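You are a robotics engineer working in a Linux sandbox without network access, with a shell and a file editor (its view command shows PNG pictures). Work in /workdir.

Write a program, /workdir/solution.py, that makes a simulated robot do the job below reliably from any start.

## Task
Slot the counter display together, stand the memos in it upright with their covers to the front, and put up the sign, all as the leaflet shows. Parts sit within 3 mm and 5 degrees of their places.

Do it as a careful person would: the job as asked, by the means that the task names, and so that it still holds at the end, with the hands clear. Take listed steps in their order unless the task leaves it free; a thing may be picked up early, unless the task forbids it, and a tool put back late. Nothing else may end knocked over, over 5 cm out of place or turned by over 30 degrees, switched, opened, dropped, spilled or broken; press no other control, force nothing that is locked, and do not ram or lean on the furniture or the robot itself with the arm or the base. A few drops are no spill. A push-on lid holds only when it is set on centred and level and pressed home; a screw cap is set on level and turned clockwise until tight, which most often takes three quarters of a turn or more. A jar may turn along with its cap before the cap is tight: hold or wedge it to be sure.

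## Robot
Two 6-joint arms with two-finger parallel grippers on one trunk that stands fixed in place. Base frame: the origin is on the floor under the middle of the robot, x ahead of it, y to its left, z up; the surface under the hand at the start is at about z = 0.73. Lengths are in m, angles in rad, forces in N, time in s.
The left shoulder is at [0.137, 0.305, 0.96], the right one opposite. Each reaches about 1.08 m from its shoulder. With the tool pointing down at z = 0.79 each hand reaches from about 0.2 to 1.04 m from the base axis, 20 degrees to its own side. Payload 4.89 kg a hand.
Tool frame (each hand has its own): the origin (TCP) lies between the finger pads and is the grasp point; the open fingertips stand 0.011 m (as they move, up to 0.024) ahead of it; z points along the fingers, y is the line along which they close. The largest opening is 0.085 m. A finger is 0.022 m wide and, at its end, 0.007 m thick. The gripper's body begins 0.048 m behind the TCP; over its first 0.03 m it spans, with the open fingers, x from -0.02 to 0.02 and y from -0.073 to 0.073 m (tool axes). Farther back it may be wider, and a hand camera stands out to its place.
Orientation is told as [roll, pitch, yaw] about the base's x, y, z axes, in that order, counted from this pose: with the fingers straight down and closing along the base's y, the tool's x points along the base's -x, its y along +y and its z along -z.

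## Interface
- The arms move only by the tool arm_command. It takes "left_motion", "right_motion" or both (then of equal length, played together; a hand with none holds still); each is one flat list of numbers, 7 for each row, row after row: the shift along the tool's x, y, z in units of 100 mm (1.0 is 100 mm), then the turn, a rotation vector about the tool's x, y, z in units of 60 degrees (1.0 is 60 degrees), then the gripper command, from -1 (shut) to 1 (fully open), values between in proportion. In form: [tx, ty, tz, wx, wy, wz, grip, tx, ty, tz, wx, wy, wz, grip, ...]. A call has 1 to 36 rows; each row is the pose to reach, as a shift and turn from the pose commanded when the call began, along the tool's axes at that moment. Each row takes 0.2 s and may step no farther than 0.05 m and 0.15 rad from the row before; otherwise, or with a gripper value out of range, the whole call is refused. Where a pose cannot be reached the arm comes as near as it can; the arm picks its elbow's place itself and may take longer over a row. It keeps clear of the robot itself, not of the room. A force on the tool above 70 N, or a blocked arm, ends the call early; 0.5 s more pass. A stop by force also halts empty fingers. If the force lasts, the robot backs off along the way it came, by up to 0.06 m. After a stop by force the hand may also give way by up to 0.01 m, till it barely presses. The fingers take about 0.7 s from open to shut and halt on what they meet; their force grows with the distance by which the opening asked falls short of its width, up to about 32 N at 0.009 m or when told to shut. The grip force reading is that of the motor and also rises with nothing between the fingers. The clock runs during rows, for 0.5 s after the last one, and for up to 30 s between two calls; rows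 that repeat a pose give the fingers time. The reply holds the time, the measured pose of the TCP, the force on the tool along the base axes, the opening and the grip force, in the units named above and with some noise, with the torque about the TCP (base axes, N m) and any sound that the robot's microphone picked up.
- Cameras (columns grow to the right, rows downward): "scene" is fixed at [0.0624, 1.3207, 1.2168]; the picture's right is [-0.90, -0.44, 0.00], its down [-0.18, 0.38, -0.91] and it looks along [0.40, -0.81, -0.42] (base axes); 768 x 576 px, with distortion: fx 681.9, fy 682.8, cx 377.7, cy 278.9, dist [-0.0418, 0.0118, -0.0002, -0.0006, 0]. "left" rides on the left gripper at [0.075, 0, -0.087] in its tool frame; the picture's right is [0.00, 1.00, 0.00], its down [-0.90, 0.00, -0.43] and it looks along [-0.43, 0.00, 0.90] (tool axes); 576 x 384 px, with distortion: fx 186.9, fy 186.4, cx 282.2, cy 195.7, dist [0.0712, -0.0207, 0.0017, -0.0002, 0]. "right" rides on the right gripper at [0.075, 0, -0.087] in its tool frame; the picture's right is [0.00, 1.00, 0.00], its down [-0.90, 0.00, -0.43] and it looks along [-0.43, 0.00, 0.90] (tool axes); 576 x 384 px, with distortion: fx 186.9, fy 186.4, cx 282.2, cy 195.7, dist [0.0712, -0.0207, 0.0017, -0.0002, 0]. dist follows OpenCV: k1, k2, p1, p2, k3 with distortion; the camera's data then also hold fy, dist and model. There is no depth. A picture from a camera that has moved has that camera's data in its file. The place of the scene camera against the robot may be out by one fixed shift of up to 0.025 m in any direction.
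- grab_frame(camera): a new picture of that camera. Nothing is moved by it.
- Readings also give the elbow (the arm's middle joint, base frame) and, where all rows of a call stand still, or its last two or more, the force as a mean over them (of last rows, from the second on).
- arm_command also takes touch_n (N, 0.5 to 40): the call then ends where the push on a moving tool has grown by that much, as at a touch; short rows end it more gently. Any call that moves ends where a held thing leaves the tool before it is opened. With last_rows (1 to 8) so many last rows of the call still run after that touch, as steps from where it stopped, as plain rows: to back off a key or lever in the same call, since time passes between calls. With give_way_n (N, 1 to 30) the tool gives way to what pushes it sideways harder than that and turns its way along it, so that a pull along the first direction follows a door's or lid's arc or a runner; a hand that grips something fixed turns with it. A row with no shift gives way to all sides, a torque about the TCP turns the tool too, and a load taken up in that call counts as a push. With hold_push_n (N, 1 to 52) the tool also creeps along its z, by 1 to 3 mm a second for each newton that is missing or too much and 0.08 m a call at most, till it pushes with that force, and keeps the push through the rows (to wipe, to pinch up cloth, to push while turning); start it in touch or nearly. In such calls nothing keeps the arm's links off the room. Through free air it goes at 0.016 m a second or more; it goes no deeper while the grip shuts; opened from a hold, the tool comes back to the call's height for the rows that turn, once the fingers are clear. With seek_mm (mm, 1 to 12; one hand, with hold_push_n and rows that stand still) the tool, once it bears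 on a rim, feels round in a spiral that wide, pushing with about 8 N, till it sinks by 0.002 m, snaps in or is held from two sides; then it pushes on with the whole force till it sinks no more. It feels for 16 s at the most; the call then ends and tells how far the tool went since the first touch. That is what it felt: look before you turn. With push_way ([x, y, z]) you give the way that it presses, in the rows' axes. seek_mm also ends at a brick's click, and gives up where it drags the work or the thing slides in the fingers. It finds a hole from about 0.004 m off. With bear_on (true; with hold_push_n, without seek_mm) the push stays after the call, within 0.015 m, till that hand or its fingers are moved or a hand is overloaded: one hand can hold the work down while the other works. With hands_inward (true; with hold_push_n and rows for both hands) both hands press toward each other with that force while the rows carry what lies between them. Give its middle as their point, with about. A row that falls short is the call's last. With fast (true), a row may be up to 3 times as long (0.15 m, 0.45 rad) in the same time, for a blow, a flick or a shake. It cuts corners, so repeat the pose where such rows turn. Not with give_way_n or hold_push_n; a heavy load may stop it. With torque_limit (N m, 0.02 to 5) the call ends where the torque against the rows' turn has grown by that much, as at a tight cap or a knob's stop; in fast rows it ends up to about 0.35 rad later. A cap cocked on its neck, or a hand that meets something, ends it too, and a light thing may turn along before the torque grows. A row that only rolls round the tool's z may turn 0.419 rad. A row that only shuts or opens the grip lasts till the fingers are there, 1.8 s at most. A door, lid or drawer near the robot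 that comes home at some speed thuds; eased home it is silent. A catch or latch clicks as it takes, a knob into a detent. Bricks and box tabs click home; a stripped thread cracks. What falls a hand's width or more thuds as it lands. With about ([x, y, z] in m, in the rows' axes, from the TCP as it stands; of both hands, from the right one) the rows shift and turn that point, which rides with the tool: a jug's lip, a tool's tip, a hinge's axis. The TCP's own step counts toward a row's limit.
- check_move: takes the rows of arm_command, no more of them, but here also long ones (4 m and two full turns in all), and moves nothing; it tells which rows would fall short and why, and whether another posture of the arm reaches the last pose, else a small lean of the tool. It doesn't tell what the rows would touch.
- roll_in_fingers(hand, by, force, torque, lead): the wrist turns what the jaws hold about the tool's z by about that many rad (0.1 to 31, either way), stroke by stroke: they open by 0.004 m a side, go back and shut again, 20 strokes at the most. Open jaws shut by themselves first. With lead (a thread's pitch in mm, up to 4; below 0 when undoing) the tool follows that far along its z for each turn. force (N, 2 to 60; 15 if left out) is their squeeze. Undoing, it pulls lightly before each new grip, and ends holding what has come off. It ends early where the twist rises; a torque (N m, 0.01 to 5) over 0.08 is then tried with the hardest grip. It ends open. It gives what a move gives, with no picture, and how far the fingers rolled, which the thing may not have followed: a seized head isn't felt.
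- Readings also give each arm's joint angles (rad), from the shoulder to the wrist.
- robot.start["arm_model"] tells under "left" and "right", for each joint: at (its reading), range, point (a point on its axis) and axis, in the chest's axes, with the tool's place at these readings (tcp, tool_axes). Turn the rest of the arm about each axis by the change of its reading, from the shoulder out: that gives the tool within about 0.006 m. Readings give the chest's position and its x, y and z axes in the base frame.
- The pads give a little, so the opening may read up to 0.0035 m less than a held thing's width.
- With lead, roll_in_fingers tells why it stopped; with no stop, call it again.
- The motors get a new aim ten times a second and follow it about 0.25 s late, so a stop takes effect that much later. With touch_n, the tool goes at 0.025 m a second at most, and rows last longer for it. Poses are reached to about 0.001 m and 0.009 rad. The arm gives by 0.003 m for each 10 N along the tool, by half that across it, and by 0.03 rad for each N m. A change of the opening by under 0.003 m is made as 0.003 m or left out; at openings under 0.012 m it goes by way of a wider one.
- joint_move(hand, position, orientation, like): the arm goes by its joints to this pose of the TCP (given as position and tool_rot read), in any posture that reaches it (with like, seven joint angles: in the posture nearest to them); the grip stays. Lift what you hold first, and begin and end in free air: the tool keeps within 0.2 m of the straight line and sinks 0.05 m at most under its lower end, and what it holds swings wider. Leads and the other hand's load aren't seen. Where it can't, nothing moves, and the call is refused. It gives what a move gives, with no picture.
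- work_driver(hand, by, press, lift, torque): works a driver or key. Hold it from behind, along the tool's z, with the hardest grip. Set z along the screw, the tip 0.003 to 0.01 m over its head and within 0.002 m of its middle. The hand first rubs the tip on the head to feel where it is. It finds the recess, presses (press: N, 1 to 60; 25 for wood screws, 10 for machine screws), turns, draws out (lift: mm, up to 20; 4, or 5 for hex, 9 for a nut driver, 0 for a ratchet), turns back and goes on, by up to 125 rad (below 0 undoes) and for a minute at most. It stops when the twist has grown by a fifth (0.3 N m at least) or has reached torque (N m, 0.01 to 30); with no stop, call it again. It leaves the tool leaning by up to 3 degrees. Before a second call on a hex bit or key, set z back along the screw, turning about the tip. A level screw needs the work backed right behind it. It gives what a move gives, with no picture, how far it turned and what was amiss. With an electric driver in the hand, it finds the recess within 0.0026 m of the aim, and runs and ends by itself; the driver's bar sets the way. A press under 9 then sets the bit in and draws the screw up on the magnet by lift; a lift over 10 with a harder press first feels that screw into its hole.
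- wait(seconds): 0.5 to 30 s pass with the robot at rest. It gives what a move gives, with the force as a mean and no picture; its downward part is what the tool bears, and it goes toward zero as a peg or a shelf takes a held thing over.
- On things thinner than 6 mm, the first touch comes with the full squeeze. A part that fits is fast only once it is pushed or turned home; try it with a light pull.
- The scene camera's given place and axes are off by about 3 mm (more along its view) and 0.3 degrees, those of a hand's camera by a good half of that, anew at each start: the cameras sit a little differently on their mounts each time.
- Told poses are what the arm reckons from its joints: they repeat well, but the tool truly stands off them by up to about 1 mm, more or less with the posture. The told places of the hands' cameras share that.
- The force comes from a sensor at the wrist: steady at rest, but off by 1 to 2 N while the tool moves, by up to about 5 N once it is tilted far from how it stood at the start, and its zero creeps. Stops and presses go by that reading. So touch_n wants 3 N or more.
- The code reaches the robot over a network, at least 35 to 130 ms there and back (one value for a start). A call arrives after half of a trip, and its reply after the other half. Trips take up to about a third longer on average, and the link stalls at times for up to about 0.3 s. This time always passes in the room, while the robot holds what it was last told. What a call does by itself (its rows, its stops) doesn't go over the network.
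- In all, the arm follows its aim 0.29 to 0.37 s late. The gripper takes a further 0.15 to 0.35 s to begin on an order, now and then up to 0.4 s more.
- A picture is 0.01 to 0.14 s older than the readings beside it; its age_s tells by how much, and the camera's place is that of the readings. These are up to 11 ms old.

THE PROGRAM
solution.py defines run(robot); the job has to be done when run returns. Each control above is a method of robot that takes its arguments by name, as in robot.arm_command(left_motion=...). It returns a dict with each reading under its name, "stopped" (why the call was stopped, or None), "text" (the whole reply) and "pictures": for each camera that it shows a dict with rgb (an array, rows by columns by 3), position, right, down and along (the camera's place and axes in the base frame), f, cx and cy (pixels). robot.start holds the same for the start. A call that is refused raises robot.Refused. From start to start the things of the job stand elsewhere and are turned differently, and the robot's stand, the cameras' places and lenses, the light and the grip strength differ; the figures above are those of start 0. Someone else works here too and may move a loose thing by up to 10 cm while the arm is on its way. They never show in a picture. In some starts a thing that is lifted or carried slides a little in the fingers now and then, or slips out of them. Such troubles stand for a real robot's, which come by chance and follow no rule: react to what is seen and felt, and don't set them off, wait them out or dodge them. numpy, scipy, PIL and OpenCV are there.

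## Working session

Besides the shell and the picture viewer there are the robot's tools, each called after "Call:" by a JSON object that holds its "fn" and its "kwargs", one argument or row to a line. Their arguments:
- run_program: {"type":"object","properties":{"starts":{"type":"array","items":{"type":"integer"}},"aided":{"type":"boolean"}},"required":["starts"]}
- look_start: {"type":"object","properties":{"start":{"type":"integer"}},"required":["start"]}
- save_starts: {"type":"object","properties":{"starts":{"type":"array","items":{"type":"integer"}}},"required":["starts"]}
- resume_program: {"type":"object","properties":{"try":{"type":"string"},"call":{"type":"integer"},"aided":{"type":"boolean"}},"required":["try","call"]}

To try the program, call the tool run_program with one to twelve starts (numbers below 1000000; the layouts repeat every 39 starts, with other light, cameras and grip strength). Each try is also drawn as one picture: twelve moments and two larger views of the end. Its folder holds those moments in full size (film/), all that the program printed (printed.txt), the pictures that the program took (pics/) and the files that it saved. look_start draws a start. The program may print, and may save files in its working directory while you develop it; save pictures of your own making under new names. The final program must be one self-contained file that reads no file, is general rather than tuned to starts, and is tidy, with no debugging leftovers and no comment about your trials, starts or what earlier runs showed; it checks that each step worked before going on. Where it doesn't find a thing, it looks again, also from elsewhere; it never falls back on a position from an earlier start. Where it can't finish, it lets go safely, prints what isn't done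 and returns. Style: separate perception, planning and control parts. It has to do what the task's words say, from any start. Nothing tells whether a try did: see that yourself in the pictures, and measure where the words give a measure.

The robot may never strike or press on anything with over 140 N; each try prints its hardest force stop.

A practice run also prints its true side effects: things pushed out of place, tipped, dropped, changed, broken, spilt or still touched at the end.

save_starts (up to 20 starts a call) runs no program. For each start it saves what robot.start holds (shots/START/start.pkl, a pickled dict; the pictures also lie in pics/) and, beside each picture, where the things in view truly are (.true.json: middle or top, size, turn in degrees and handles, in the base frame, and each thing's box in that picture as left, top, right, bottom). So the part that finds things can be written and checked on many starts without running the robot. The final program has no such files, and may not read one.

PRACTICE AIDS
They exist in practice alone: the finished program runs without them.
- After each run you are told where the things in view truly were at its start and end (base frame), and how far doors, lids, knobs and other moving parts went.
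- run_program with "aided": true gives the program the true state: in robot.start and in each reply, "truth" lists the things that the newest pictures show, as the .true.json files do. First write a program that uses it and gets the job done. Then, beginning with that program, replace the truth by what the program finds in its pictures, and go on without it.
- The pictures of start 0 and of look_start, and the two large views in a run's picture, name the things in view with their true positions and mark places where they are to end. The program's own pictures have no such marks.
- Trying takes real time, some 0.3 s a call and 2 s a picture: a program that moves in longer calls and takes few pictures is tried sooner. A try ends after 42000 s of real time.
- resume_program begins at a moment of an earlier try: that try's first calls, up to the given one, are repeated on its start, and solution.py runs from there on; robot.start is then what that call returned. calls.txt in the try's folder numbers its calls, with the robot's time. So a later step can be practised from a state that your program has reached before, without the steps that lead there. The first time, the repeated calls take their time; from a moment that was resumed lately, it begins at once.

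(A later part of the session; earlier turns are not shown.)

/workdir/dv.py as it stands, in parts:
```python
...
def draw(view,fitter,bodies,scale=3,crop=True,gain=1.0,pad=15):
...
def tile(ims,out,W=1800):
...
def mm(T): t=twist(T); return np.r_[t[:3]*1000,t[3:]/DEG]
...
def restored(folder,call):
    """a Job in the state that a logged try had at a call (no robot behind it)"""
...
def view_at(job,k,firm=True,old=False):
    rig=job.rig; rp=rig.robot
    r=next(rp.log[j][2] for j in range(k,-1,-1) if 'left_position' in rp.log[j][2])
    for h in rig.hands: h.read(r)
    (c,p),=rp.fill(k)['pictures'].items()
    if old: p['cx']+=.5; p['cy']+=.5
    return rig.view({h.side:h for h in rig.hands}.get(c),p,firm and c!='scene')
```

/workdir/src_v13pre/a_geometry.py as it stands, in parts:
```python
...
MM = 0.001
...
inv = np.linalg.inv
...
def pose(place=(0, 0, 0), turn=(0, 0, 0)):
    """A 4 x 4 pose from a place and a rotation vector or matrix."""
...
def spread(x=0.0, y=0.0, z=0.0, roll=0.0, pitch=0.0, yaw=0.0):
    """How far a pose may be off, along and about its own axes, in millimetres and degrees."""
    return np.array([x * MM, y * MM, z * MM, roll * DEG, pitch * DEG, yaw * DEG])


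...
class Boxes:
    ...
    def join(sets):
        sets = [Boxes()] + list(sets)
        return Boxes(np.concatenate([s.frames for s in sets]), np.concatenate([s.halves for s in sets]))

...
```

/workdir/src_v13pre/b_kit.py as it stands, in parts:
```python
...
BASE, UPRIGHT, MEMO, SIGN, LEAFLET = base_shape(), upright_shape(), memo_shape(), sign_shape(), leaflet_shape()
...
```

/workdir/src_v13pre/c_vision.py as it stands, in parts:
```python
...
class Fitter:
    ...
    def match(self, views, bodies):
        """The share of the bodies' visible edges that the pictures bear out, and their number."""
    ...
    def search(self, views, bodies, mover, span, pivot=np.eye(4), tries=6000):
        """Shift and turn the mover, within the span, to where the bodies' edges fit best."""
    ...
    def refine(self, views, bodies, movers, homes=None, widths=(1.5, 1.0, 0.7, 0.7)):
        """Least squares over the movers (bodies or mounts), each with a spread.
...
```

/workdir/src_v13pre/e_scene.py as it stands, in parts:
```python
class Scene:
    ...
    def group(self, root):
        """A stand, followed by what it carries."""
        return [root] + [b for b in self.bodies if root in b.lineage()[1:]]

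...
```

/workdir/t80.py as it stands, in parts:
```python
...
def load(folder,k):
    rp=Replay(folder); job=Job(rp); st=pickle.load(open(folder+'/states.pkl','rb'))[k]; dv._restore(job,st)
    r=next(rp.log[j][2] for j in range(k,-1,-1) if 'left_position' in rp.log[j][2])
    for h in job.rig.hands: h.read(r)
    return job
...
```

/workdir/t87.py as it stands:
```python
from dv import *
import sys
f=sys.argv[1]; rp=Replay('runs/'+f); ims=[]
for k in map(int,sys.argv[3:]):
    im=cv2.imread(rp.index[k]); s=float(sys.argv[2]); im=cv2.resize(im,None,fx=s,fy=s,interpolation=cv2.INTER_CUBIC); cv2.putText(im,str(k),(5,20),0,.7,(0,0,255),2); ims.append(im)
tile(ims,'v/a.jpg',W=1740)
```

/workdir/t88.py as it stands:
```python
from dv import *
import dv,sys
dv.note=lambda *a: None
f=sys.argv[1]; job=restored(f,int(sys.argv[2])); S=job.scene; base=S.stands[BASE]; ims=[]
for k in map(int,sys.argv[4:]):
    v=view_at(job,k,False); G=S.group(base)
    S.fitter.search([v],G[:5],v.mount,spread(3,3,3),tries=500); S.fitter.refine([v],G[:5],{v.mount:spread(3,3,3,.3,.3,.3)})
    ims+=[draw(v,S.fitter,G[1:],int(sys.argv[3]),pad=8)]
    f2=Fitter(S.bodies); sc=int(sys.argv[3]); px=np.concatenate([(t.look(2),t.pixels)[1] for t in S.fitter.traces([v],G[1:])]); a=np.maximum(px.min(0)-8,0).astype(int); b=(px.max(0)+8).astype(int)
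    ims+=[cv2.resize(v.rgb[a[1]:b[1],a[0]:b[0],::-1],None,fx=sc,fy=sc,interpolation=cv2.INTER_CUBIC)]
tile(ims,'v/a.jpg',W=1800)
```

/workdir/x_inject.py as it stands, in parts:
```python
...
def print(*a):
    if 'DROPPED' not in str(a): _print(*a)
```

View /workdir/v/a.jpg

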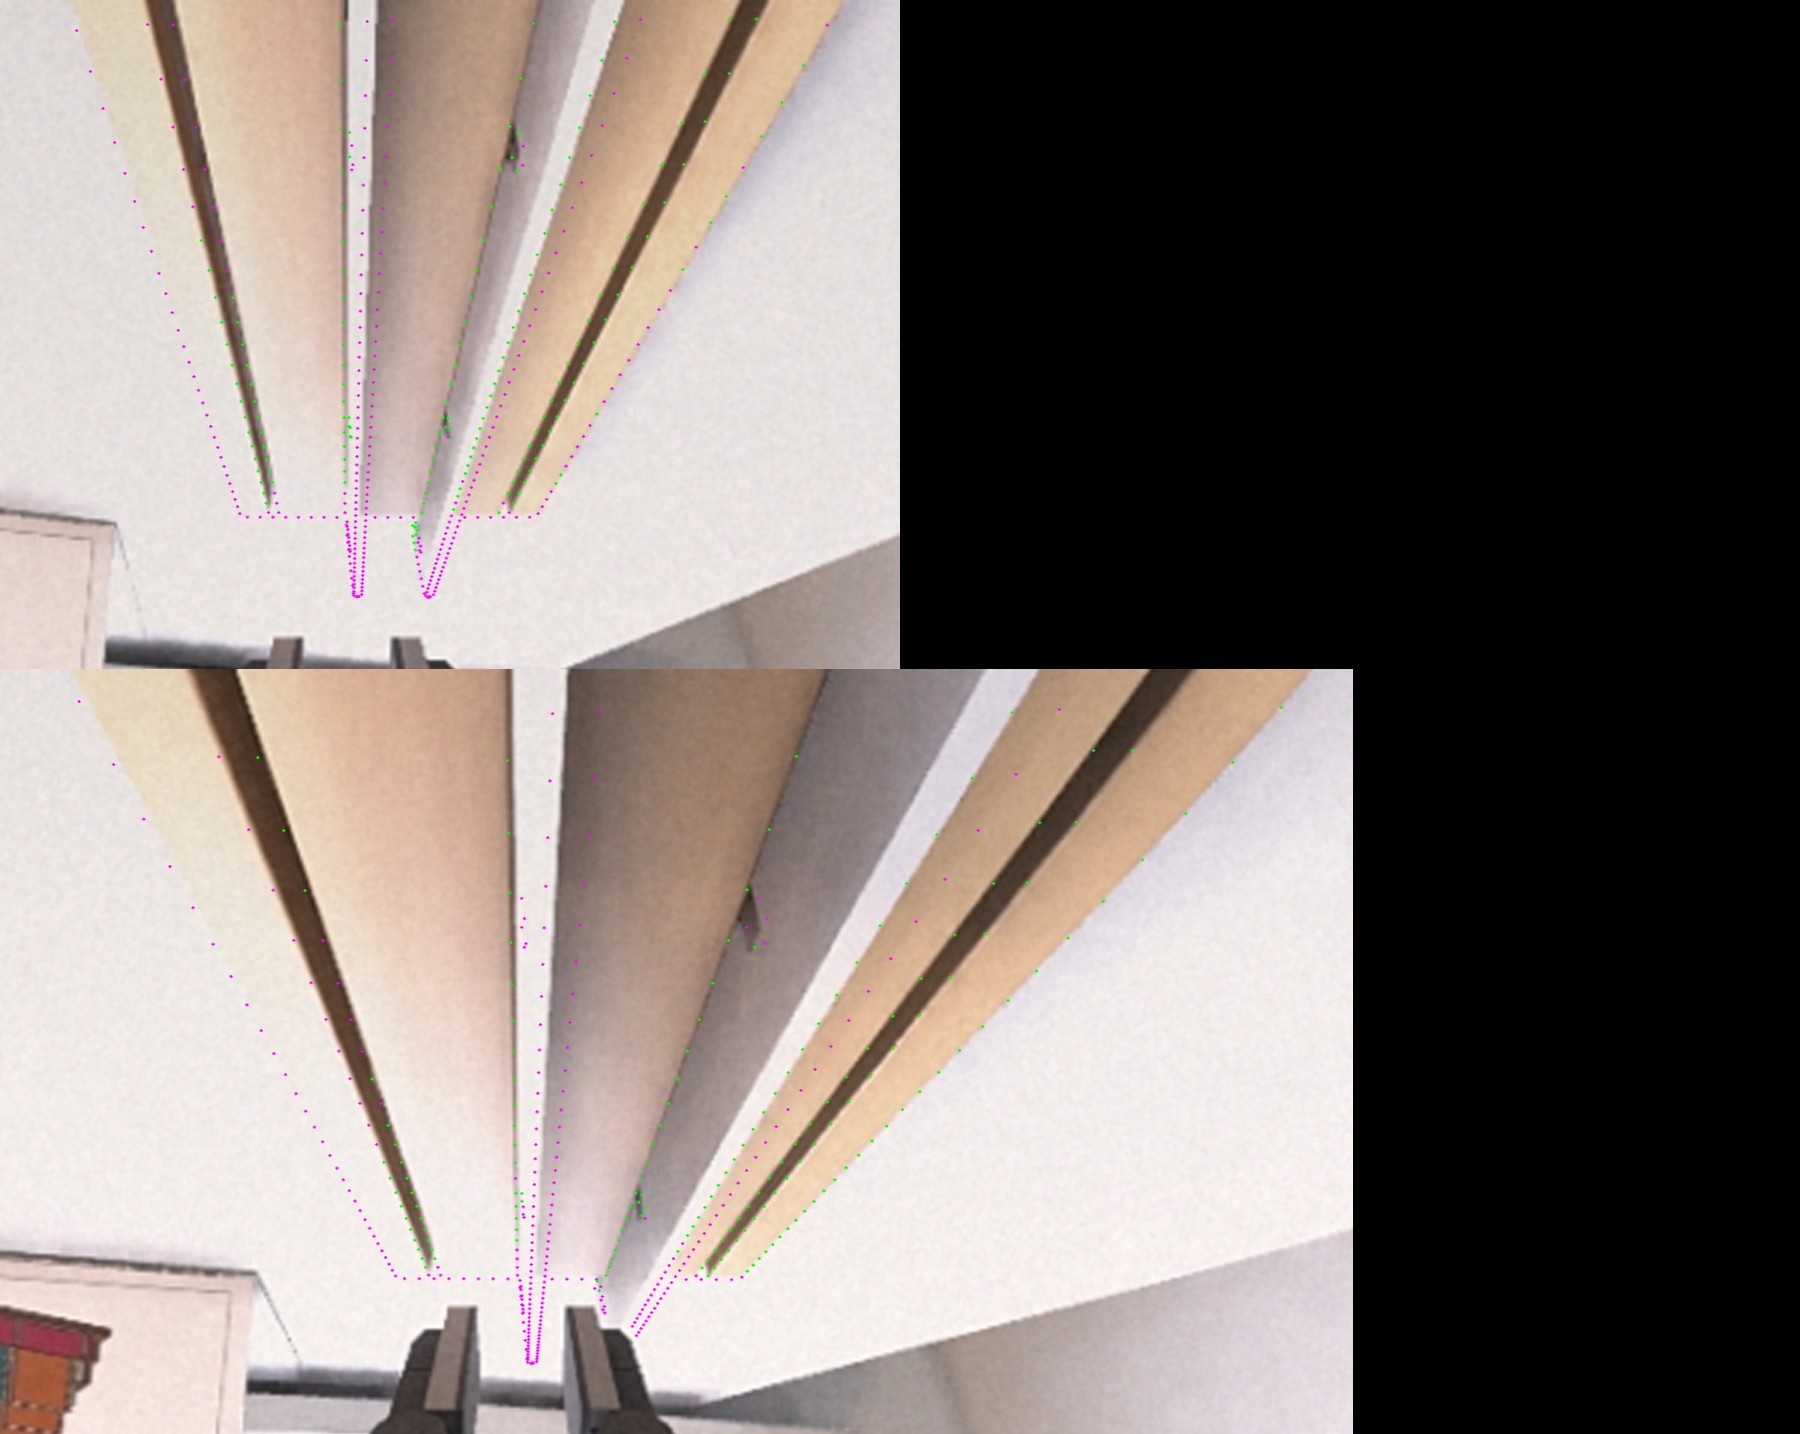

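```bash
cd /workdir && export OMP_NUM_THREADS=1
for f in runs/0{17,22,25,26,29,32}_*/notes.txt; do n=$(grep -c " rub 1[6-9]\| rub 2[0-2]" $f); [ $n -gt 0 ] && echo $f $n $(grep " rub " $f | awk '{print $1,$3}' | head -22 | tr '\n' ' '); done; echo; echo "large lengthwise track jumps:"; grep -H "track rail rack" runs/0{22,25,26,29,32}_*/notes.txt | sed 's/\[ */[/g' | awk '{x=$7; gsub(/\[/,"",x); if (x>4||x<-4) print $1,$5,$6,$7,$8,$9}' | cut -c6- | awk -F'[][]' '$2>52' | head -50; grep -n "RACK_PLAY" -A4 src/b_kit.py | head -12
```

```text
runs/022_start310/notes.txt 1 [276] 14.30 [318] 16.19
runs/026_start369/notes.txt 8 [455] 19.33 [465] 19.64 [474] 19.40 [483] 19.40 [492] 19.30 [501] 19.50 [510] 19.50 [519] 19.31
runs/029_start377/notes.txt 16 [376] 19.95 [385] 19.87 [394] 19.57 [403] 19.77 [412] 19.97 [421] 19.66 [430] 19.57 [439] 19.87 [540] 19.94 [549] 19.94 [558] 19.75 [567] 19.84 [576] 19.85 [585] 19.85 [594] 19.95 [603] 19.65 [696] 12.65
runs/032_start407/notes.txt 30 [405] 19.87 [414] 19.62 [423] 19.52 [432] 19.72 [441] 19.42 [450] 19.62 [459] 19.52 [468] 19.31 [521] 20.54 [530] 20.45 [539] 20.57 [548] 20.57 [557] 20.57 [566] 20.27 [575] 20.47 [584] 20.57 [633] 20.55 [642] 20.56 [651] 20.75 [660] 20.36 [669] 20.56 [678] 20.35

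large lengthwise track jumps:
022_start278/notes.txt:[244] 0.65 97 [-0.09 -0.1 0.01]
022_start278/notes.txt:[281] 0.76 168 [-0.19 0.26 0.01]
022_start278/notes.txt:[327] 0.77 169 [-0.59 0.16 0.06]
022_start278/notes.txt:[377] 0.76 212 [-0.06 0.13 0.03]
022_start282/notes.txt:[270] 0.35 65 [-0.43 1.37 -0.1
022_start282/notes.txt:[312] 0.84 128 [-0.63 -0.29 -0.11]
022_start282/notes.txt:[319] 0.73 606 [-0.46 -1.41 -0.
022_start282/notes.txt:[326] 0.54 109 [-0.09 -0.29 0.01]
022_start282/notes.txt:[331] 0.53 114 [-0.45 -0.28 -0.07]
022_start282/notes.txt:[366] 0.82 188 [-0.01 -0.08 -0.
022_start282/notes.txt:[372] 0.80 170 [-0.19 0.81 -0.35]
022_start282/notes.txt:[420] 0.82 153 [-0.19 0.53 -0.03]
022_start287/notes.txt:[261] 0.62 283 [-0.89 -0.65 -0.15]
022_start287/notes.txt:[263] 0.60 250 [-0.02 0.07 0.05]
022_start287/notes.txt:[281] 0.67 267 [-0.15 0.41 -0.01]
022_start287/notes.txt:[329] 0.50 178 [-1.03 -0.19 -0.09]
022_start287/notes.txt:[391] 0.70 134 [-0.07 0.02 -0.06]
022_start287/notes.txt:[434] 0.72 188 [-0.4 0.27 -0.01]
022_start287/notes.txt:[441] 0.69 196 [-0.07 -0.09 0.01]
022_start291/notes.txt:[290] 0.76 170 [-0.86 0.15 -0.1
022_start291/notes.txt:[337] 0.79 168 [-0.48 -0.13 0.02]
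022_start292/notes.txt:[266] 0.66 305 [-1.87 -0.31 0.03]
022_start292/notes.txt:[268] 0.64 285 [-0.27 -0.25 0.05]
022_start292/notes.txt:[318] 0.57 179 [-0.03 -0.03 -0.09]
022_start292/notes.txt:[357] 0.65 245 [-0.02 -0.25 0.16]
022_start292/notes.txt:[359] 0.63 236 [-0.11 -0.08 -0.03]
022_start295/notes.txt:[272] 0.70 112 [-0.04 -0.08 0.05]
022_start295/notes.txt:[310] 0.77 212 [-0.07 0.6 -0.03]
022_start295/notes.txt:[312] 0.74 192 [-0.04 -0.04 0.04]
022_start295/notes.txt:[317] 0.74 178 [-0.16 -0.16 -0.03]
022_start295/notes.txt:[389] 0.81 202 [-0.05 -0.16 -0.01]
022_start295/notes.txt:[435] 0.82 220 [-0.05 -0.11 -0.01]
022_start295/notes.txt:[437] 0.84 193 [-0.32 0.21 0.02]
022_start295/notes.txt:[546] 0.73 935 [-0.59 0.22 0.02]
022_start299/notes.txt:[241] 0.76 307 [-0.14 -0.12 -0.01]
022_start299/notes.txt:[243] 0.74 215 [-0.18 0.18 -0.01]
022_start299/notes.txt:[289] 0.78 212 [-0.3 0.38 -0.12]
022_start299/notes.txt:[291] 0.77 187 [-0.04 0.04 -0.
022_start299/notes.txt:[296] 0.79 175 [-0.03 0.28 0.07]
022_start299/notes.txt:[333] 0.85 229 [-0.03 -0.24 0.01]
022_start299/notes.txt:[391] 0.82 220 [-0.08 0.09 0.02]
022_start299/notes.txt:[396] 0.85 209 [-0.04 -0.1 0.01]
022_start301/notes.txt:[242] 0.71 309 [-0.43 0.28 -0.12]
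022_start301/notes.txt:[249] 0.54 101 [-0.28 -0.17 -0.02]
022_start301/notes.txt:[287] 0.76 200 [-0.05 0.56 0.03]
022_start301/notes.txt:[294] 0.73 174 [-0.03 1.31 -0.06]
022_start301/notes.txt:[338] 0.81 175 [-0.36 0.13 0.02]
022_start301/notes.txt:[387] 0.85 220 [-0.02 0.33 -0.01]
022_start301/notes.txt:[394] 0.84 203 [-0.01 0.92 0.09]
022_start306/notes.txt:[247] 0.73 305 [-0.42 0.89 -0.07]
178:RACK_PLAY = {UPRIGHT: spread(0.8, 0.4, 0.1, 1.2, 0.1, 0.3), SIGN: spread(0.7, 0.7, 0.3, 2.5, 2.5, 4),
179-             NAME_RAIL: spread(1, 0.4, 0.1, 2, 0.03, 0.2), RAIL: spread(1, 0.4, 0.1, 2, 0.03, 0.2),
180-             MEMO: spread(1, 0.6, 0.1, 1.2, 0.1, 0.5)}
181-RACK_SEATS = {
182-    UPRIGHT_RACK: [(UPRIGHT, standing(0, y * MM, 6 * MM)) for y in UPRIGHT_SLOTS]
```

```bash
cd /workdir && cat src/g_control.py; sed -n 175,253p src/b_kit.py
```

```text
# ======================================================================================
# Control
# ======================================================================================

ROW_SHIFT, ROW_TURN, MOST_ROWS = 0.04, 0.13, 36
THINNEST = 0.0008
RESTING, WORKING, WATCHING = "resting", "working", "watching"


class Trouble(Exception):
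    """A move or a check did not go as planned."""


class Hand:
    """One arm: where it is told to be, where it reads itself to be, and what it holds."""

    def __init__(self, side, start):
        self.side = side
        self.arm = Arm(start["arm_model"][side], np.array(start["chest position"]))
        self.mount = Mount(spread(1.8, 1.8, 2.5, 0.18, 0.18, 0.18))
        self.frame = Body(None, np.eye(4))
        self.load, self.duty = None, RESTING
        self.read(start)
        self.aim, self.asked = self.pose, self.opening

    @property
    def pose(self):
        return self.frame.local

    @property
    def joints(self):
        return self.arm.joints(self.pose)

    def read(self, reply):
        turn = Rotation.from_euler("xyz", reply[self.side + "_tool_rot"]).as_matrix() @ FINGERS_DOWN
        self.frame.local = pose(reply[self.side + "_position"], turn)
        self.opening = float(np.clip(reply[self.side + "_grip_width"], 0, WIDEST))

    def tool(self, loaded=True):
        """The gripper, with what it holds, in the tool frame."""
        load = [self.load.shape.boxes.at(self.load.local)] if loaded and self.load else []
        return Boxes.join([gripper_boxes(max(self.opening, self.asked)), *load])

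    def pick(self):
        """How the hand holds its load."""
        return Pick(self, self.load, inv(self.load.local))

    def boxes(self, round_gripper, round_arm, at=None):
        """The gripper and the arm with these margins, where they are or at one or several tool poses."""
        at = self.pose if at is None else at
        return Boxes.join([gripper_boxes(self.opening).grown(round_gripper).at(at),
                           self.arm.links(self.arm.joints(at)).grown(round_arm)])


class Rig:
    """The robot's controls: rows of poses, the grip and the cameras."""

    def __init__(self, robot):
        self.robot = robot
        self.hands = [Hand(side, robot.start) for side in ("left", "right")]
        self.scene_mount = Mount(spread(15, 15, 15, 0.4, 0.4, 0.4))
        self.calibrated = False
        self.dither = np.random.default_rng(0)

    def other(self, hand):
        return self.hands[hand is self.hands[0]]

    def view(self, hand, picture, firm=False):
        """A picture from a hand's camera, or with no hand from the scene camera."""
        mount = hand.mount if hand else self.scene_mount
        if self.calibrated:
            turn = 0.1 if hand else 0.03
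            play = spread(0.5, 0.3, 0.3, 0.04, 0.04, 0.04) if firm else spread(1.3, 1.3, 1.3, turn, turn, turn)
            mount = Mount(play, mount.local, firm)
        boxes = [gripper_boxes(h.opening, with_camera=False).at(h.pose).grown(0.0007) if h is hand
                 else h.boxes(0.0015, 0.006) for h in self.hands]
        return View(picture, mount, Boxes.join(boxes))

    def look(self, hand=None, firm=False):
        camera = hand.side if hand else "scene"
        return self.view(hand, self.robot.grab_frame(camera=camera)["pictures"][camera], firm)

    def follow(self, hand, poses, opening=None, **options):
        """Lead the tool through the poses, one row each. Returns why it was stopped, if it was."""
        hand.asked = hand.asked if opening is None else opening
        grip = float(np.clip(2 * hand.asked / WIDEST - 1, -1, 1))
        for first in range(0, len(poses), MOST_ROWS):
            batch = poses[first:first + MOST_ROWS]
            steps = [twist(inv(hand.aim) @ T) for T in batch]
            rows = [float(v) for s in steps for v in (*s[:3] / 0.1, *s[3:] / (60 * DEG), grip)]
            try:
                reply = self.robot.arm_command(**{hand.side + "_motion": rows}, **options)
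            except self.robot.Refused as refusal:
                raise Trouble(f"a move was refused ({refusal})") from None
            for each in self.hands:
                each.read(reply)
            miss = twist(inv(hand.pose) @ batch[-1])
            astray = reply["stopped"] or norm(miss[:3]) > 0.004 or norm(miss[3:]) > 0.03
            hand.aim = hand.pose if astray else batch[-1]
            for each in self.hands:
                if each.load and each.opening < THINNEST:
                    raise Trouble(f"the {each.load.shape.name} has left the fingers")
            if reply["stopped"]:
                note('stopped', reply["stopped"], _force(hand))
                return reply["stopped"]
            if astray and any("out of reach" in name for name in reply):
                raise Trouble("the arm has fallen short of its aim")
        return None

    def go(self, hand, goal, step=ROW_SHIFT, **options):
        """Move the tool straight to a pose."""
        return self.follow(hand, line(hand.aim, goal, step, ROW_TURN), **options)

    def swing(self, hand, postures):
        """Move the arm through joint postures. If it is stopped, it goes back a little along the way it came."""
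        poses = []
        for a, b in zip([hand.arm.joints(hand.aim)] + postures, postures):
            fine = hand.arm.tool(np.linspace(a, b, 41))
            steps = np.array([twist(D) for D in inv(fine[:-1]) @ fine[1:]])
            rows = 40 * max(norm(steps[:, :3], axis=1).max() / ROW_SHIFT, norm(steps[:, 3:], axis=1).max() / ROW_TURN)
            poses += list(hand.arm.tool(np.linspace(a, b, int(rows) + 2)[1:]))
        stopped = self.follow(hand, poses)
        if stopped:
            reached = np.argmin([norm(twist(inv(hand.pose) @ T) / ([ROW_SHIFT] * 3 + [ROW_TURN] * 3)) for T in poses])
            for T in poses[:reached][:-5:-1]:
                self.go(hand, T)
        return stopped

    def grip(self, hand, opening):
        """Open or shut the fingers where the hand is."""
        self.follow(hand, [hand.aim] * 4, opening)

    def settle(self, hand, goal, misfit, tries=8):
        """Bring the tool so near a pose that the misfit of its reading is under 1.

        The arm comes to rest on a coarse grid of poses, so the aim is varied a little from try to try.
        """
        self.go(hand, goal, 0.02)
        bias, most = np.zeros(6), spread(2, 2, 2, 0.7, 0.7, 0.7)
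        for k in range(tries):
            if misfit(hand.pose) < 1 + 0.15 * k:
                break
            bias = np.clip(bias + 0.5 * twist(inv(hand.pose) @ goal), -most, most)
            self.go(hand, goal @ untwist(bias + self.dither.uniform(-1, 1, 6) * spread(0.7, 0.3, 0, 0.15, 0.1, 0.1)))
        note('settle', k, misfit(hand.pose))

    def lower(self, hand, depth, touch):
        """Let the tool slowly straight down until it meets something. Returns whether it did."""
        return bool(self.go(hand, shifted(hand.aim, -depth * UP), 0.0015, touch_n=touch))

    def rub(self, hand, across, force):
        """Push straight down while the tool goes a little to and fro, then lift it. Returns how low it got."""
        poses = [shifted(hand.aim, k * MM * across) for k in (0, 0, 0, 1, 2, 3, 3, 1, -1, -2, -3, -3, -1, 0, 0, 0)]
        self.follow(hand, poses, hold_push_n=force, push_way=(-UP @ hand.aim[:3, :3]).tolist())
        lowest = hand.aim = hand.pose
        self.go(hand, shifted(lowest, 0.02 * UP), 0.01)
        hand.aim = hand.pose
        return lowest[2, 3]


         MEMO: ("cover", 0.5, (-25, 0, 30), (10, 45, 80, 115))}
PRINTS = {MEMO: ((-1, -26, 28, 112, 119, 0.3), (-1, 11, 33, 9, 16, 0.5), (1, -11, 15, 9, 19, 0.5)),
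          NAME_RAIL: ((-1, -34, 34, 25, 33, 0.5),)}
RACK_PLAY = {UPRIGHT: spread(0.8, 0.4, 0.1, 1.2, 0.1, 0.3), SIGN: spread(0.7, 0.7, 0.3, 2.5, 2.5, 4),
             NAME_RAIL: spread(1, 0.4, 0.1, 2, 0.03, 0.2), RAIL: spread(1, 0.4, 0.1, 2, 0.03, 0.2),
             MEMO: spread(1, 0.6, 0.1, 1.2, 0.1, 0.5)}
RACK_SEATS = {
    UPRIGHT_RACK: [(UPRIGHT, standing(0, y * MM, 6 * MM)) for y in UPRIGHT_SLOTS]
    + [(SIGN, standing(0, -96.5 * MM, 8.5 * MM, -90 * DEG))],
    RAIL_RACK: [(NAME_RAIL if y < -50 else RAIL, standing(0, y * MM, 6 * MM)) for y in RAIL_SLOTS],
    LONG_RACK: [(MEMO, standing(0, y * MM, 6 * MM)) for y in LONG_SLOTS],
    SHORT_RACK: [(MEMO, standing(0, y * MM, 6 * MM)) for y in SHORT_SLOTS],
}

WIDEST = 0.085
CAMERA_PLACE = np.array([0.075, 0, -0.087])


def finger_tip(opening):
    """How far the fingertips stand ahead of the TCP, in millimetres."""
    return 24 - 57 + np.sqrt(57 ** 2 - (opening / MM / 2 - 6.2) ** 2)


def gripper_boxes(opening, with_camera=True):
    """The gripper in the tool frame."""
    w, tip = opening / MM / 2, finger_tip(opening)
    spans = [(-20, 20, -25, 25, -75, -48), (-30, 30, -43, 43, -95, -68), (-39, 39, -39, 39, -145, -88),
             (-57, -28, -18, 18, -120, -78)]
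    if with_camera:
        spans += [(30, 101, -16, 16, -132, -96), (78, 96, -16, 16, -96, -82)]
    starts, ends, halves = [], [], []
    for s in (-1, 1):
        spans += [(-11, 11, s * w, s * (w + 6.5), tip - 37.5, tip),
                  (-7.5, 7.5, s * w, s * (w + 13.3), tip - 45, tip - 6)]
        inner, outer = (0, s * (w + 7), tip - 44), (0, s * (w + 24), tip - 50)
        starts += [inner, outer, inner]
        ends += [(0, s * 13, -77), (0, s * (58 + w / 4), -72 - w / 2.5), outer]
        halves += [(19.5, 7), (14, 7.5), (8, 6)]
    starts, ends = np.array(starts) * MM, np.array(ends) * MM
    beyond = unit(ends - starts) * 6 * MM
    return Boxes.join([Boxes.drawn(*spans), Boxes.bars(starts - beyond, ends + beyond, X, np.array(halves) * MM)])


def gripper_outline():
    """Edges of the wide open gripper that its own camera sees against the room: pads, inner links and body."""
    shape = Shape("gripper")
    ends = (((10.3, 43.6, 7.4), (10.3, 49, 8)), ((10.3, 49.5, 6.6), (10.3, 49.5, 1.6)),
            ((-10.8, 42.6, 3.5), (-10.8, 42.6, -24.5)), ((-4.7, 41.9, 8.6), (8.3, 41.9, 8.6)),
            ((18.9, 29, -50.4), (18.9, 20.4, -60.4)), ((10.6, 9, -49.4), (10.6, 14, -49.4)))
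    for (a, b), side in itertools.product(ends, (-1, 1)):
        shape.edge(np.multiply(a, (1, side, 1)), np.multiply(b, (1, side, 1)), X, -Z, 1)
    return shape


class Body:
    """A thing in the room: its shape, its pose on whatever carries it, and its play about its seat there."""

    def __init__(self, shape, local, parent=None, play=None):
        self.shape, self.local, self.parent = shape, local, parent
        self.seat, self.play = local, play
        self.colour = None
        self.origin = None  # for a part that has been taken: its rack, with its seat and play there

    @property
    def pose(self):
        return self.local if self.parent is None else self.parent.pose @ self.local

    @property
    def boxes(self):
        return self.shape.boxes.at(self.pose)

    def lineage(self):
        return [self] + (self.parent.lineage() if self.parent else [])

    def put(self, parent, seat, play):
        """Give this body a seat on another carrier, or with none in the room."""
        self.parent, self.local, self.seat, self.play = parent, seat, seat, play
```

```bash
cd /workdir && export OMP_NUM_THREADS=1; cat > t90.py <<'EOF'
import glob,re
from collections import defaultdict
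for f in sorted(glob.glob('runs/0*/notes.txt')):
    if int(f[5:8])<22 or int(f[5:8]) in (23,24,27,28,31): continue
    out=[]; prev=''
    for l in open(f):
        m=re.match(r'\[(\d+)\] track ([a-z ]+) ([\d.]+) (\d+) \[(.*?)\]',l)
        if m and int(m[1])>62:
            d=[float(x) for x in m[5].split()]
            if max(abs(d[0]),abs(d[1]))>2.5: out.append('%s:%s %.2f/%s (%.1f,%.1f)%s'%(m[1],m[2][:4],float(m[3]),m[4],d[0],d[1],'x%d'%l.count('|')))
    if out: print(f[5:-10],*out[:9],sep=' | ')
EOF
python3 t90.py | cut -c1-330; for r in 026_start369:455 029_start377:376 029_start377:540; do f=${r%:*}; k=${r#*:}; echo $r; awk -F'[][]' -v k=$k '$2>k-45 && $2<=k+5' runs/$f/notes.txt | grep "==\|track rail\|held\|slid\|sits\|locate" | cut -c1-140; done
```

```text
022_start282 | 75:base 0.63/1028 (-3.1,-0.3)x2
022_start292 | 462:base 0.69/2015 (-2.6,1.1)x3
022_start295 | 610:shor 0.67/443 (6.5,-0.2)x1
025_start318 | 85:upri 0.57/2597 (4.4,-0.8)x3
025_start339 | 451:base 0.76/1700 (-1.1,2.7)x3
026_start346 | 120:base 0.71/2874 (-1.1,-2.9)x3
026_start354 | 327:rail 0.70/234 (-4.3,0.6)x1 | 336:rail 0.72/234 (3.5,-0.5)x1
029_start375 | 397:rail 0.73/224 (-3.3,-0.7)x1
032_start407 | 368:rail 0.51/218 (12.3,0.7)x1 | 370:rail 0.47/235 (16.7,-0.3)x1 | 823:rail 0.64/756 (-3.0,-0.5)x3 | 873:rail 0.48/149 (5.6,0.3)x1 | 875:rail 0.50/148 (-3.6,-0.3)x1 | 935:rail 0.61/641 (2.5,0.6)x3
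026_start369:455
[420] locate rail 0.54 0.58 [ 4.74  0.44  1.19  0.66  0.03 -0.03] 0.59/190 0.60/146 0.64/200 0.68/146 0.69/146 0.57/190 0.58/190 0.65/151
[420] == rail 3 left [-15.82   0.    50.82   0.   156.    -0.  ]
[424] track rail rack 0.82 270 [-1.03  0.99  0.02] | 0.76 390 [ 0.  -0.1  0.1]
[426] track rail rack 0.82 258 [ 0.03 -0.09 -0.02] | 0.74 384 [ 0.   0.1 -0.1]
[431] track rail rack 0.77 256 [-0.01  0.61 -0.01] | 0.77 256 [ 0.   0.1 -0.1]
[435] locate rail 0.68 0.64 [ 1.14  0.15 -0.25 -0.31  0.85 -0.18] 0.81/71 0.63/169
[435] held 2.95 [ 0.71 -0.    0.05 -0.11 -0.09  0.05]
[438] locate rail 0.70 0.66 [ 0.96 -0.01 -0.53  0.07 -0.42 -0.02] 0.76/69 0.67/170
[438] held 1.87 [ 0.66  0.   -0.19  0.02 -0.19  0.02]
[442] locate rail 0.72 0.70 [-0.38  0.27 -0.62 -0.15  0.07 -0.05] 0.72/76 0.72/149
[442] held 0.89 [0.16 0.01 0.23 0.11 0.02 0.01]
[442] slid 28.00 [-0.29 -0.75 28.61 -0.01  0.11 -0.09] [-0.9  0.8  2.3] 0.89
[445] locate rail 0.77 0.75 [-0.07  0.01  0.14  0.03 -0.05 -0.03] 0.73/77 0.80/125
[445] held 0.30 [ 0.01  0.    0.11  0.03  0.02 -0.  ]
[445] slid 14.00 [ 0.03 -0.72 18.37 -0.05  0.09 -0.06] [-1.3  2.3 10.2] 0.30
[448] locate rail 0.77 0.73 [ 0.08 -0.02  0.06  0.13  0.14  0.03] 0.74/71 0.79/125
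[448] held 0.49 [-0.08  0.   -0.01  0.08  0.02 -0.01]
[448] slid 14.00 [ 0.02 -0.78 18.38  0.1   0.08 -0.06] [-2.2  2.8 16.7] 0.49
[452] locate rail 0.76 0.72 0.36 0.68 0.72 0.68 [0.07 0.02 0.08 0.   0.02 0.02] 0.74/118 0.77/159
[452] sits rail 0.76 [ 0.21 -0.59 18.5 ] 18.82 [-0.11  0.13 -0.01]
029_start377:376
[332] locate name rail 0.70 0.66 0.66 0.60 0.23 0.62 [-0.02  0.04 -0.1  -0.04 -0.01  0.04] 0.82/73 0.66/221 0.00/0
[332] sits name rail 0.70 [-0.11 -0.04  0.41] 0.65 [-0.13 -0.09  0.12]
[332] == rail 1 left [  0.     0.    47.85   0.   180.     0.  ]
[337] track rail rack 0.81 200 [-0.05  0.54 -0.13] | 0.79 588 [-0.  -0.1  0.2]
[339] track rail rack 0.79 187 [-0.05  0.06  0.01] | 0.81 448 [ 0.  -0.   0.1]
[345] track rail rack 0.79 160 [0.13 0.43 0.  ] | 0.82 332 [-0.  -0.1  0.2]
[351] locate rail 0.49 0.45 [-0.44  0.18 -0.35 -0.16 -0.12 -0.04] 0.60/46 0.46/237 0.00/0
[351] locate rail 0.49 0.45 0.15 0.12 0.13 0.15 0.19 0.17 0.16 0.18 0.18 0.29 0.13 0.19 0.45 0.41 0.12 0.41 0.19 0.36 0.19 0.19 0.18 0.19 0.
[351] held 1.03 [-1.04  0.01 -0.04 -0.01 -0.    0.05]
[355] locate rail 0.58 0.56 [ 0.24  0.01 -0.56 -0.08  0.24  0.02] 0.57/48 0.58/237 0.00/0
[355] locate rail 0.58 0.55 0.16 0.19 0.15 0.15 0.14 0.19 0.13 0.14 0.19 0.48 0.20 0.49 0.54 0.51 0.17 0.51 0.21 0.36 0.19 0.38 0.16 0.16 0.
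[355] held 1.34 [ 0.04 -0.    0.05 -0.06 -0.    0.  ]
[360] locate rail 0.59 0.58 [-0.61 -0.15 -0.65  0.04 -0.1  -0.01] 0.58/48 0.59/233 0.00/0
[360] held 1.15 [-0.01 -0.01  0.06 -0.11 -0.02 -0.06]
[360] slid 28.00 [-0.38  0.1  28.84  0.18 -0.03  0.13] [-0.1 -0.3  4.4] 1.15
[364] locate rail 0.57 0.57 [ 0.32  0.05  0.3  -0.15  0.08 -0.02] 0.56/48 0.57/217 0.00/0
[364] locate rail 0.57 0.56 0.22 0.23 0.22 0.21 0.23 0.24 0.21 0.23 0.26 0.47 0.23 0.50 0.53 0.52 0.12 0.46 0.26 0.37 0.21 0.25 0.25 0.24 0.
[364] held 0.73 [-0.04 -0.    0.05 -0.08  0.02  0.01]
[364] slid 14.00 [-0.15 -0.13 18.41 -0.23  0.15  0.13] [-0.1  0.1  1.7] 0.73
[368] locate rail 0.57 0.56 [-0.2  -0.08  0.13 -0.02 -0.04 -0.02] 0.56/48 0.57/218 0.00/0
[368] locate rail 0.57 0.56 0.23 0.24 0.21 0.21 0.23 0.19 0.22 0.22 0.25 0.46 0.22 0.50 0.53 0.52 0.13 0.49 0.26 0.37 0.21 0.32 0.25 0.24 0.
[368] held 0.35 [ 0.04 -0.01  0.05 -0.07 -0.01 -0.01]
[368] slid 14.00 [-0.21 -0.26 18.51 -0.25  0.11  0.07] [0.  0.6 1.1] 0.35
[373] locate rail 0.53 0.49 -0.06 0.45 0.48 0.45 [-0.01  0.02 -0.08 -0.09 -0.01  0.01] 0.40/111 0.58/237 0.00/0
[373] sits rail 0.53 [-0.12  0.45 18.1 ] 18.40 [-0.88  0.1   0.09]
029_start377:540
[496] locate rail 0.65 0.57 0.61 0.57 0.28 0.28 [ 0.16 -0.13  0.01 -0.27 -0.   -0.02] 0.75/102 0.60/220 0.00/0
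[496] sits rail 0.65 [0.63 0.09 0.42] 0.60 [-1.44  0.05 -0.05]
[496] == rail 2 left [  0.     0.    47.85   0.   180.     0.  ]
[501] track rail rack 0.81 201 [-0.15 -0.6   0.09] | 0.82 458 [ 0.  -0.1  0.1]
[503] track rail rack 0.78 173 [-0.09  0.31 -0.02] | 0.82 353 [ 0.  0. -0.]
[508] track rail rack 0.83 181 [ 0.01  0.06 -0.01] | 0.84 266 [-0.   0.  -0.1]
[514] locate rail 0.51 0.49 [ 0.23  0.06  1.11 -0.15  0.34 -0.09] 0.73/44 0.47/237 0.00/0
[514] locate rail 0.51 0.49 0.18 0.14 0.14 0.13 0.19 0.21 0.15 0.14 0.20 0.32 0.14 0.40 0.47 0.45 0.14 0.42 0.20 0.42 0.20 0.28 0.16 0.20 0.
[514] held 2.31 [ 0.05 -0.02  0.42 -0.25 -0.27 -0.01]
[518] locate rail 0.52 0.48 [ 0.05 -0.2   0.03 -0.06 -0.15  0.11] 0.76/48 0.47/237 0.00/0
[518] locate rail 0.52 0.53 0.21 0.20 0.24 0.21 0.21 0.21 0.19 0.22 0.18 0.38 0.17 0.39 0.48 0.49 0.22 0.49 0.23 0.41 0.21 0.47 0.16 0.17 0.
[518] held 4.14 [ 0.07 -0.01  0.23 -0.22  0.01 -0.  ]
[524] locate rail 0.55 0.50 [-0.26 -0.03 -0.24 -0.06 -0.2   0.01] 0.76/45 0.50/227 0.00/0
[524] locate rail 0.55 0.51 0.22 0.23 0.24 0.23 0.21 0.25 0.20 0.20 0.21 0.46 0.17 0.41 0.51 0.47 0.14 0.46 0.23 0.34 0.24 0.31 0.20 0.18 0.
[524] held 1.14 [ 0.33 -0.01  0.23 -0.11 -0.07 -0.01]
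[524] slid 28.00 [ 1.07 -0.13 30.11 -0.05 -0.35  0.04] [-1.5 -0.3  4.6] 1.14
[528] locate rail 0.62 0.61 [ 0.76  0.   -0.59  0.13  0.12  0.05] 0.71/43 0.60/213 0.00/0
[528] held 1.24 [ 0.45  0.    0.05  0.09 -0.02 -0.  ]
[528] slid 14.00 [ 1.26  0.48 19.77  0.17 -0.13  0.07] [-0.9 -0.6  1.5] 1.24
[532] locate rail 0.61 0.58 [ 0.28  0.05 -0.08  0.05  0.19  0.07] 0.71/45 0.59/213 0.00/0
[532] held 0.73 [-0.05  0.01  0.11  0.08  0.03  0.02]
[532] slid 14.00 [ 0.98  0.47 19.82  0.29 -0.14  0.03] [-0.1 -2.9  1. ] 0.73
[537] locate rail 0.52 0.49 0.11 0.45 0.47 0.44 [ 0.07 -0.03 -0.16 -0.09 -0.07 -0.02] 0.44/101 0.56/232 0.00/0
[537] sits rail 0.52 [ 1.09  0.79 19.27] 20.07 [-0.34 -0.31 -0.02]
```

```bash
cd /workdir && export OMP_NUM_THREADS=1; grep -h TROUBLE runs/026_start369/notes.txt runs/029_start377/notes.txt; cat > t91.py <<'EOF'
from dv import *
import dv,sys
dv.note=lambda *a: None
ims=[]
for f,call in (('032_start407',474),('032_start407',590),('032_start407',702),('029_start377',445),('029_start377',609),('026_start369',524)):
    st=sorted(pickle.load(open(f'runs/{f}/states.pkl','rb'))); call=min(st,key=lambda k:abs(k-call))
    job=restored(f,call); S=job.scene; base=S.stands[BASE]; rp=job.rig.robot
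    ks=[k for k in range(call-2,call+1) if rp.log[k][0]=='grab_frame']
    V=[view_at(job,k,k==ks[0]) for k in ks]; part=next(s.part for s in job.steps if not s.done); G=[b for b in S.group(base) if b is not part]
    for v in V: S.fitter.search([v],G,v.mount,spread(3,3,3),tries=500); S.fitter.refine([v],G,{v.mount:spread(1,1,1,.1,.1,.1)})
    L=part.local; out=[]
    for dx in range(-44,45,2):
        part.local=L@pose(dx*MM*X); out.append(S.fitter.match(V,[part]).share)
    print(f,call,ks,mm(inv(next(s.home for s in job.steps if not s.done))@L)); print('  ',' '.join('%d:%.0f'%(d,100*s) for d,s in zip(range(-44,45,2),out)))
    part.local=L
    if '377' in f or '369' in f: ims+=[draw(v,S.fitter,[part],3,pad=8) for v in V[:2]]
tile(ims,'v/a.jpg',W=1800)
EOF
python3 t91.py
```

```text
[401] TROUBLE rail 3 the rail has left the fingers
[525] TROUBLE rail 3 the part does not sit in its place
[69] TROUBLE upright 1 the short memo rack was hard to see
[445] TROUBLE rail 1 the part does not sit in its place
[609] TROUBLE rail 2 the part does not sit in its place
032_start407 474 [472, 473, 474] [-0.31  0.49 19.52  1.2  -0.13 -0.05]
   -44:51 -42:50 -40:52 -38:53 -36:55 -34:57 -32:60 -30:67 -28:61 -26:58 -24:56 -22:55 -20:54 -18:54 -16:54 -14:55 -12:54 -10:55 -8:54 -6:54 -4:56 -2:55 0:57 2:54 4:54 6:52 8:52 10:51 12:51 14:50 16:49 18:49 20:48 22:47 24:47 26:47 28:46 30:46 32:46 34:45 36:44 38:44 40:44 42:43 44:42
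032_start407 590 [588, 589, 590] [ 0.27 -0.13 20.18 -0.78 -0.03 -0.03]
   -44:52 -42:52 -40:54 -38:54 -36:56 -34:58 -32:61 -30:66 -28:66 -26:61 -24:59 -22:57 -20:55 -18:56 -16:56 -14:57 -12:56 -10:57 -8:56 -6:56 -4:58 -2:57 0:59 2:56 4:56 6:54 8:52 10:51 12:51 14:50 16:49 18:49 20:48 22:48 24:48 26:48 28:48 30:48 32:47 34:46 36:46 38:45 40:46 42:45 44:45
032_start407 702 [700, 701, 702] [ 0.01 -0.47 20.05 -1.44 -0.05 -0.03]
   -44:57 -42:61 -40:62 -38:70 -36:67 -34:62 -32:60 -30:57 -28:56 -26:55 -24:55 -22:55 -20:54 -18:54 -16:54 -14:54 -12:54 -10:55 -8:55 -6:55 -4:56 -2:57 0:57 2:55 4:53 6:52 8:50 10:50 12:49 14:49 16:49 18:48 20:48 22:48 24:47 26:47 28:47 30:47 32:47 34:47 36:46 38:46 40:46 42:46 44:47
029_start377 445 [443, 444, 445] [ 0.56 -0.12 18.13 -1.9  -0.02 -0.03]
   -44:49 -42:50 -40:50 -38:50 -36:50 -34:50 -32:51 -30:51 -28:51 -26:51 -24:52 -22:52 -20:54 -18:54 -16:55 -14:55 -12:56 -10:58 -8:58 -6:59 -4:60 -2:63 0:67 2:66 4:63 6:60 8:55 10:55 12:54 14:56 16:54 18:52 20:52 22:50 24:53 26:51 28:50 30:50 32:49 34:52 36:50 38:48 40:48 42:47 44:47
029_start377 609 [607, 608, 609] [ 0.29  0.48 19.47 -0.87 -0.06  0.02]
   -44:46 -42:46 -40:46 -38:46 -36:46 -34:47 -32:48 -30:48 -28:48 -26:48 -24:48 -22:49 -20:50 -18:51 -16:52 -14:52 -12:53 -10:53 -8:56 -6:59 -4:63 -2:63 0:62 2:60 4:58 6:55 8:54 10:55 12:55 14:53 16:52 18:52 20:52 22:51 24:51 26:51 28:51 30:51 32:50 34:48 36:47 38:47 40:47 42:46 44:46
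026_start369 525 [523, 524, 525] [ 1.01 -0.77 19.39 -0.32  0.15 -0.  ]
   -44:51 -42:51 -40:51 -38:50 -36:51 -34:51 -32:53 -30:54 -28:54 -26:55 -24:55 -22:56 -20:56 -18:58 -16:58 -14:59 -12:59 -10:59 -8:61 -6:62 -4:63 -2:65 0:68 2:71 4:66 6:63 8:62 10:59 12:58 14:58 16:57 18:56 20:54 22:53 24:52 26:52 28:52 30:53 32:53 34:52 36:52 38:52 40:51 42:51 44:51
```

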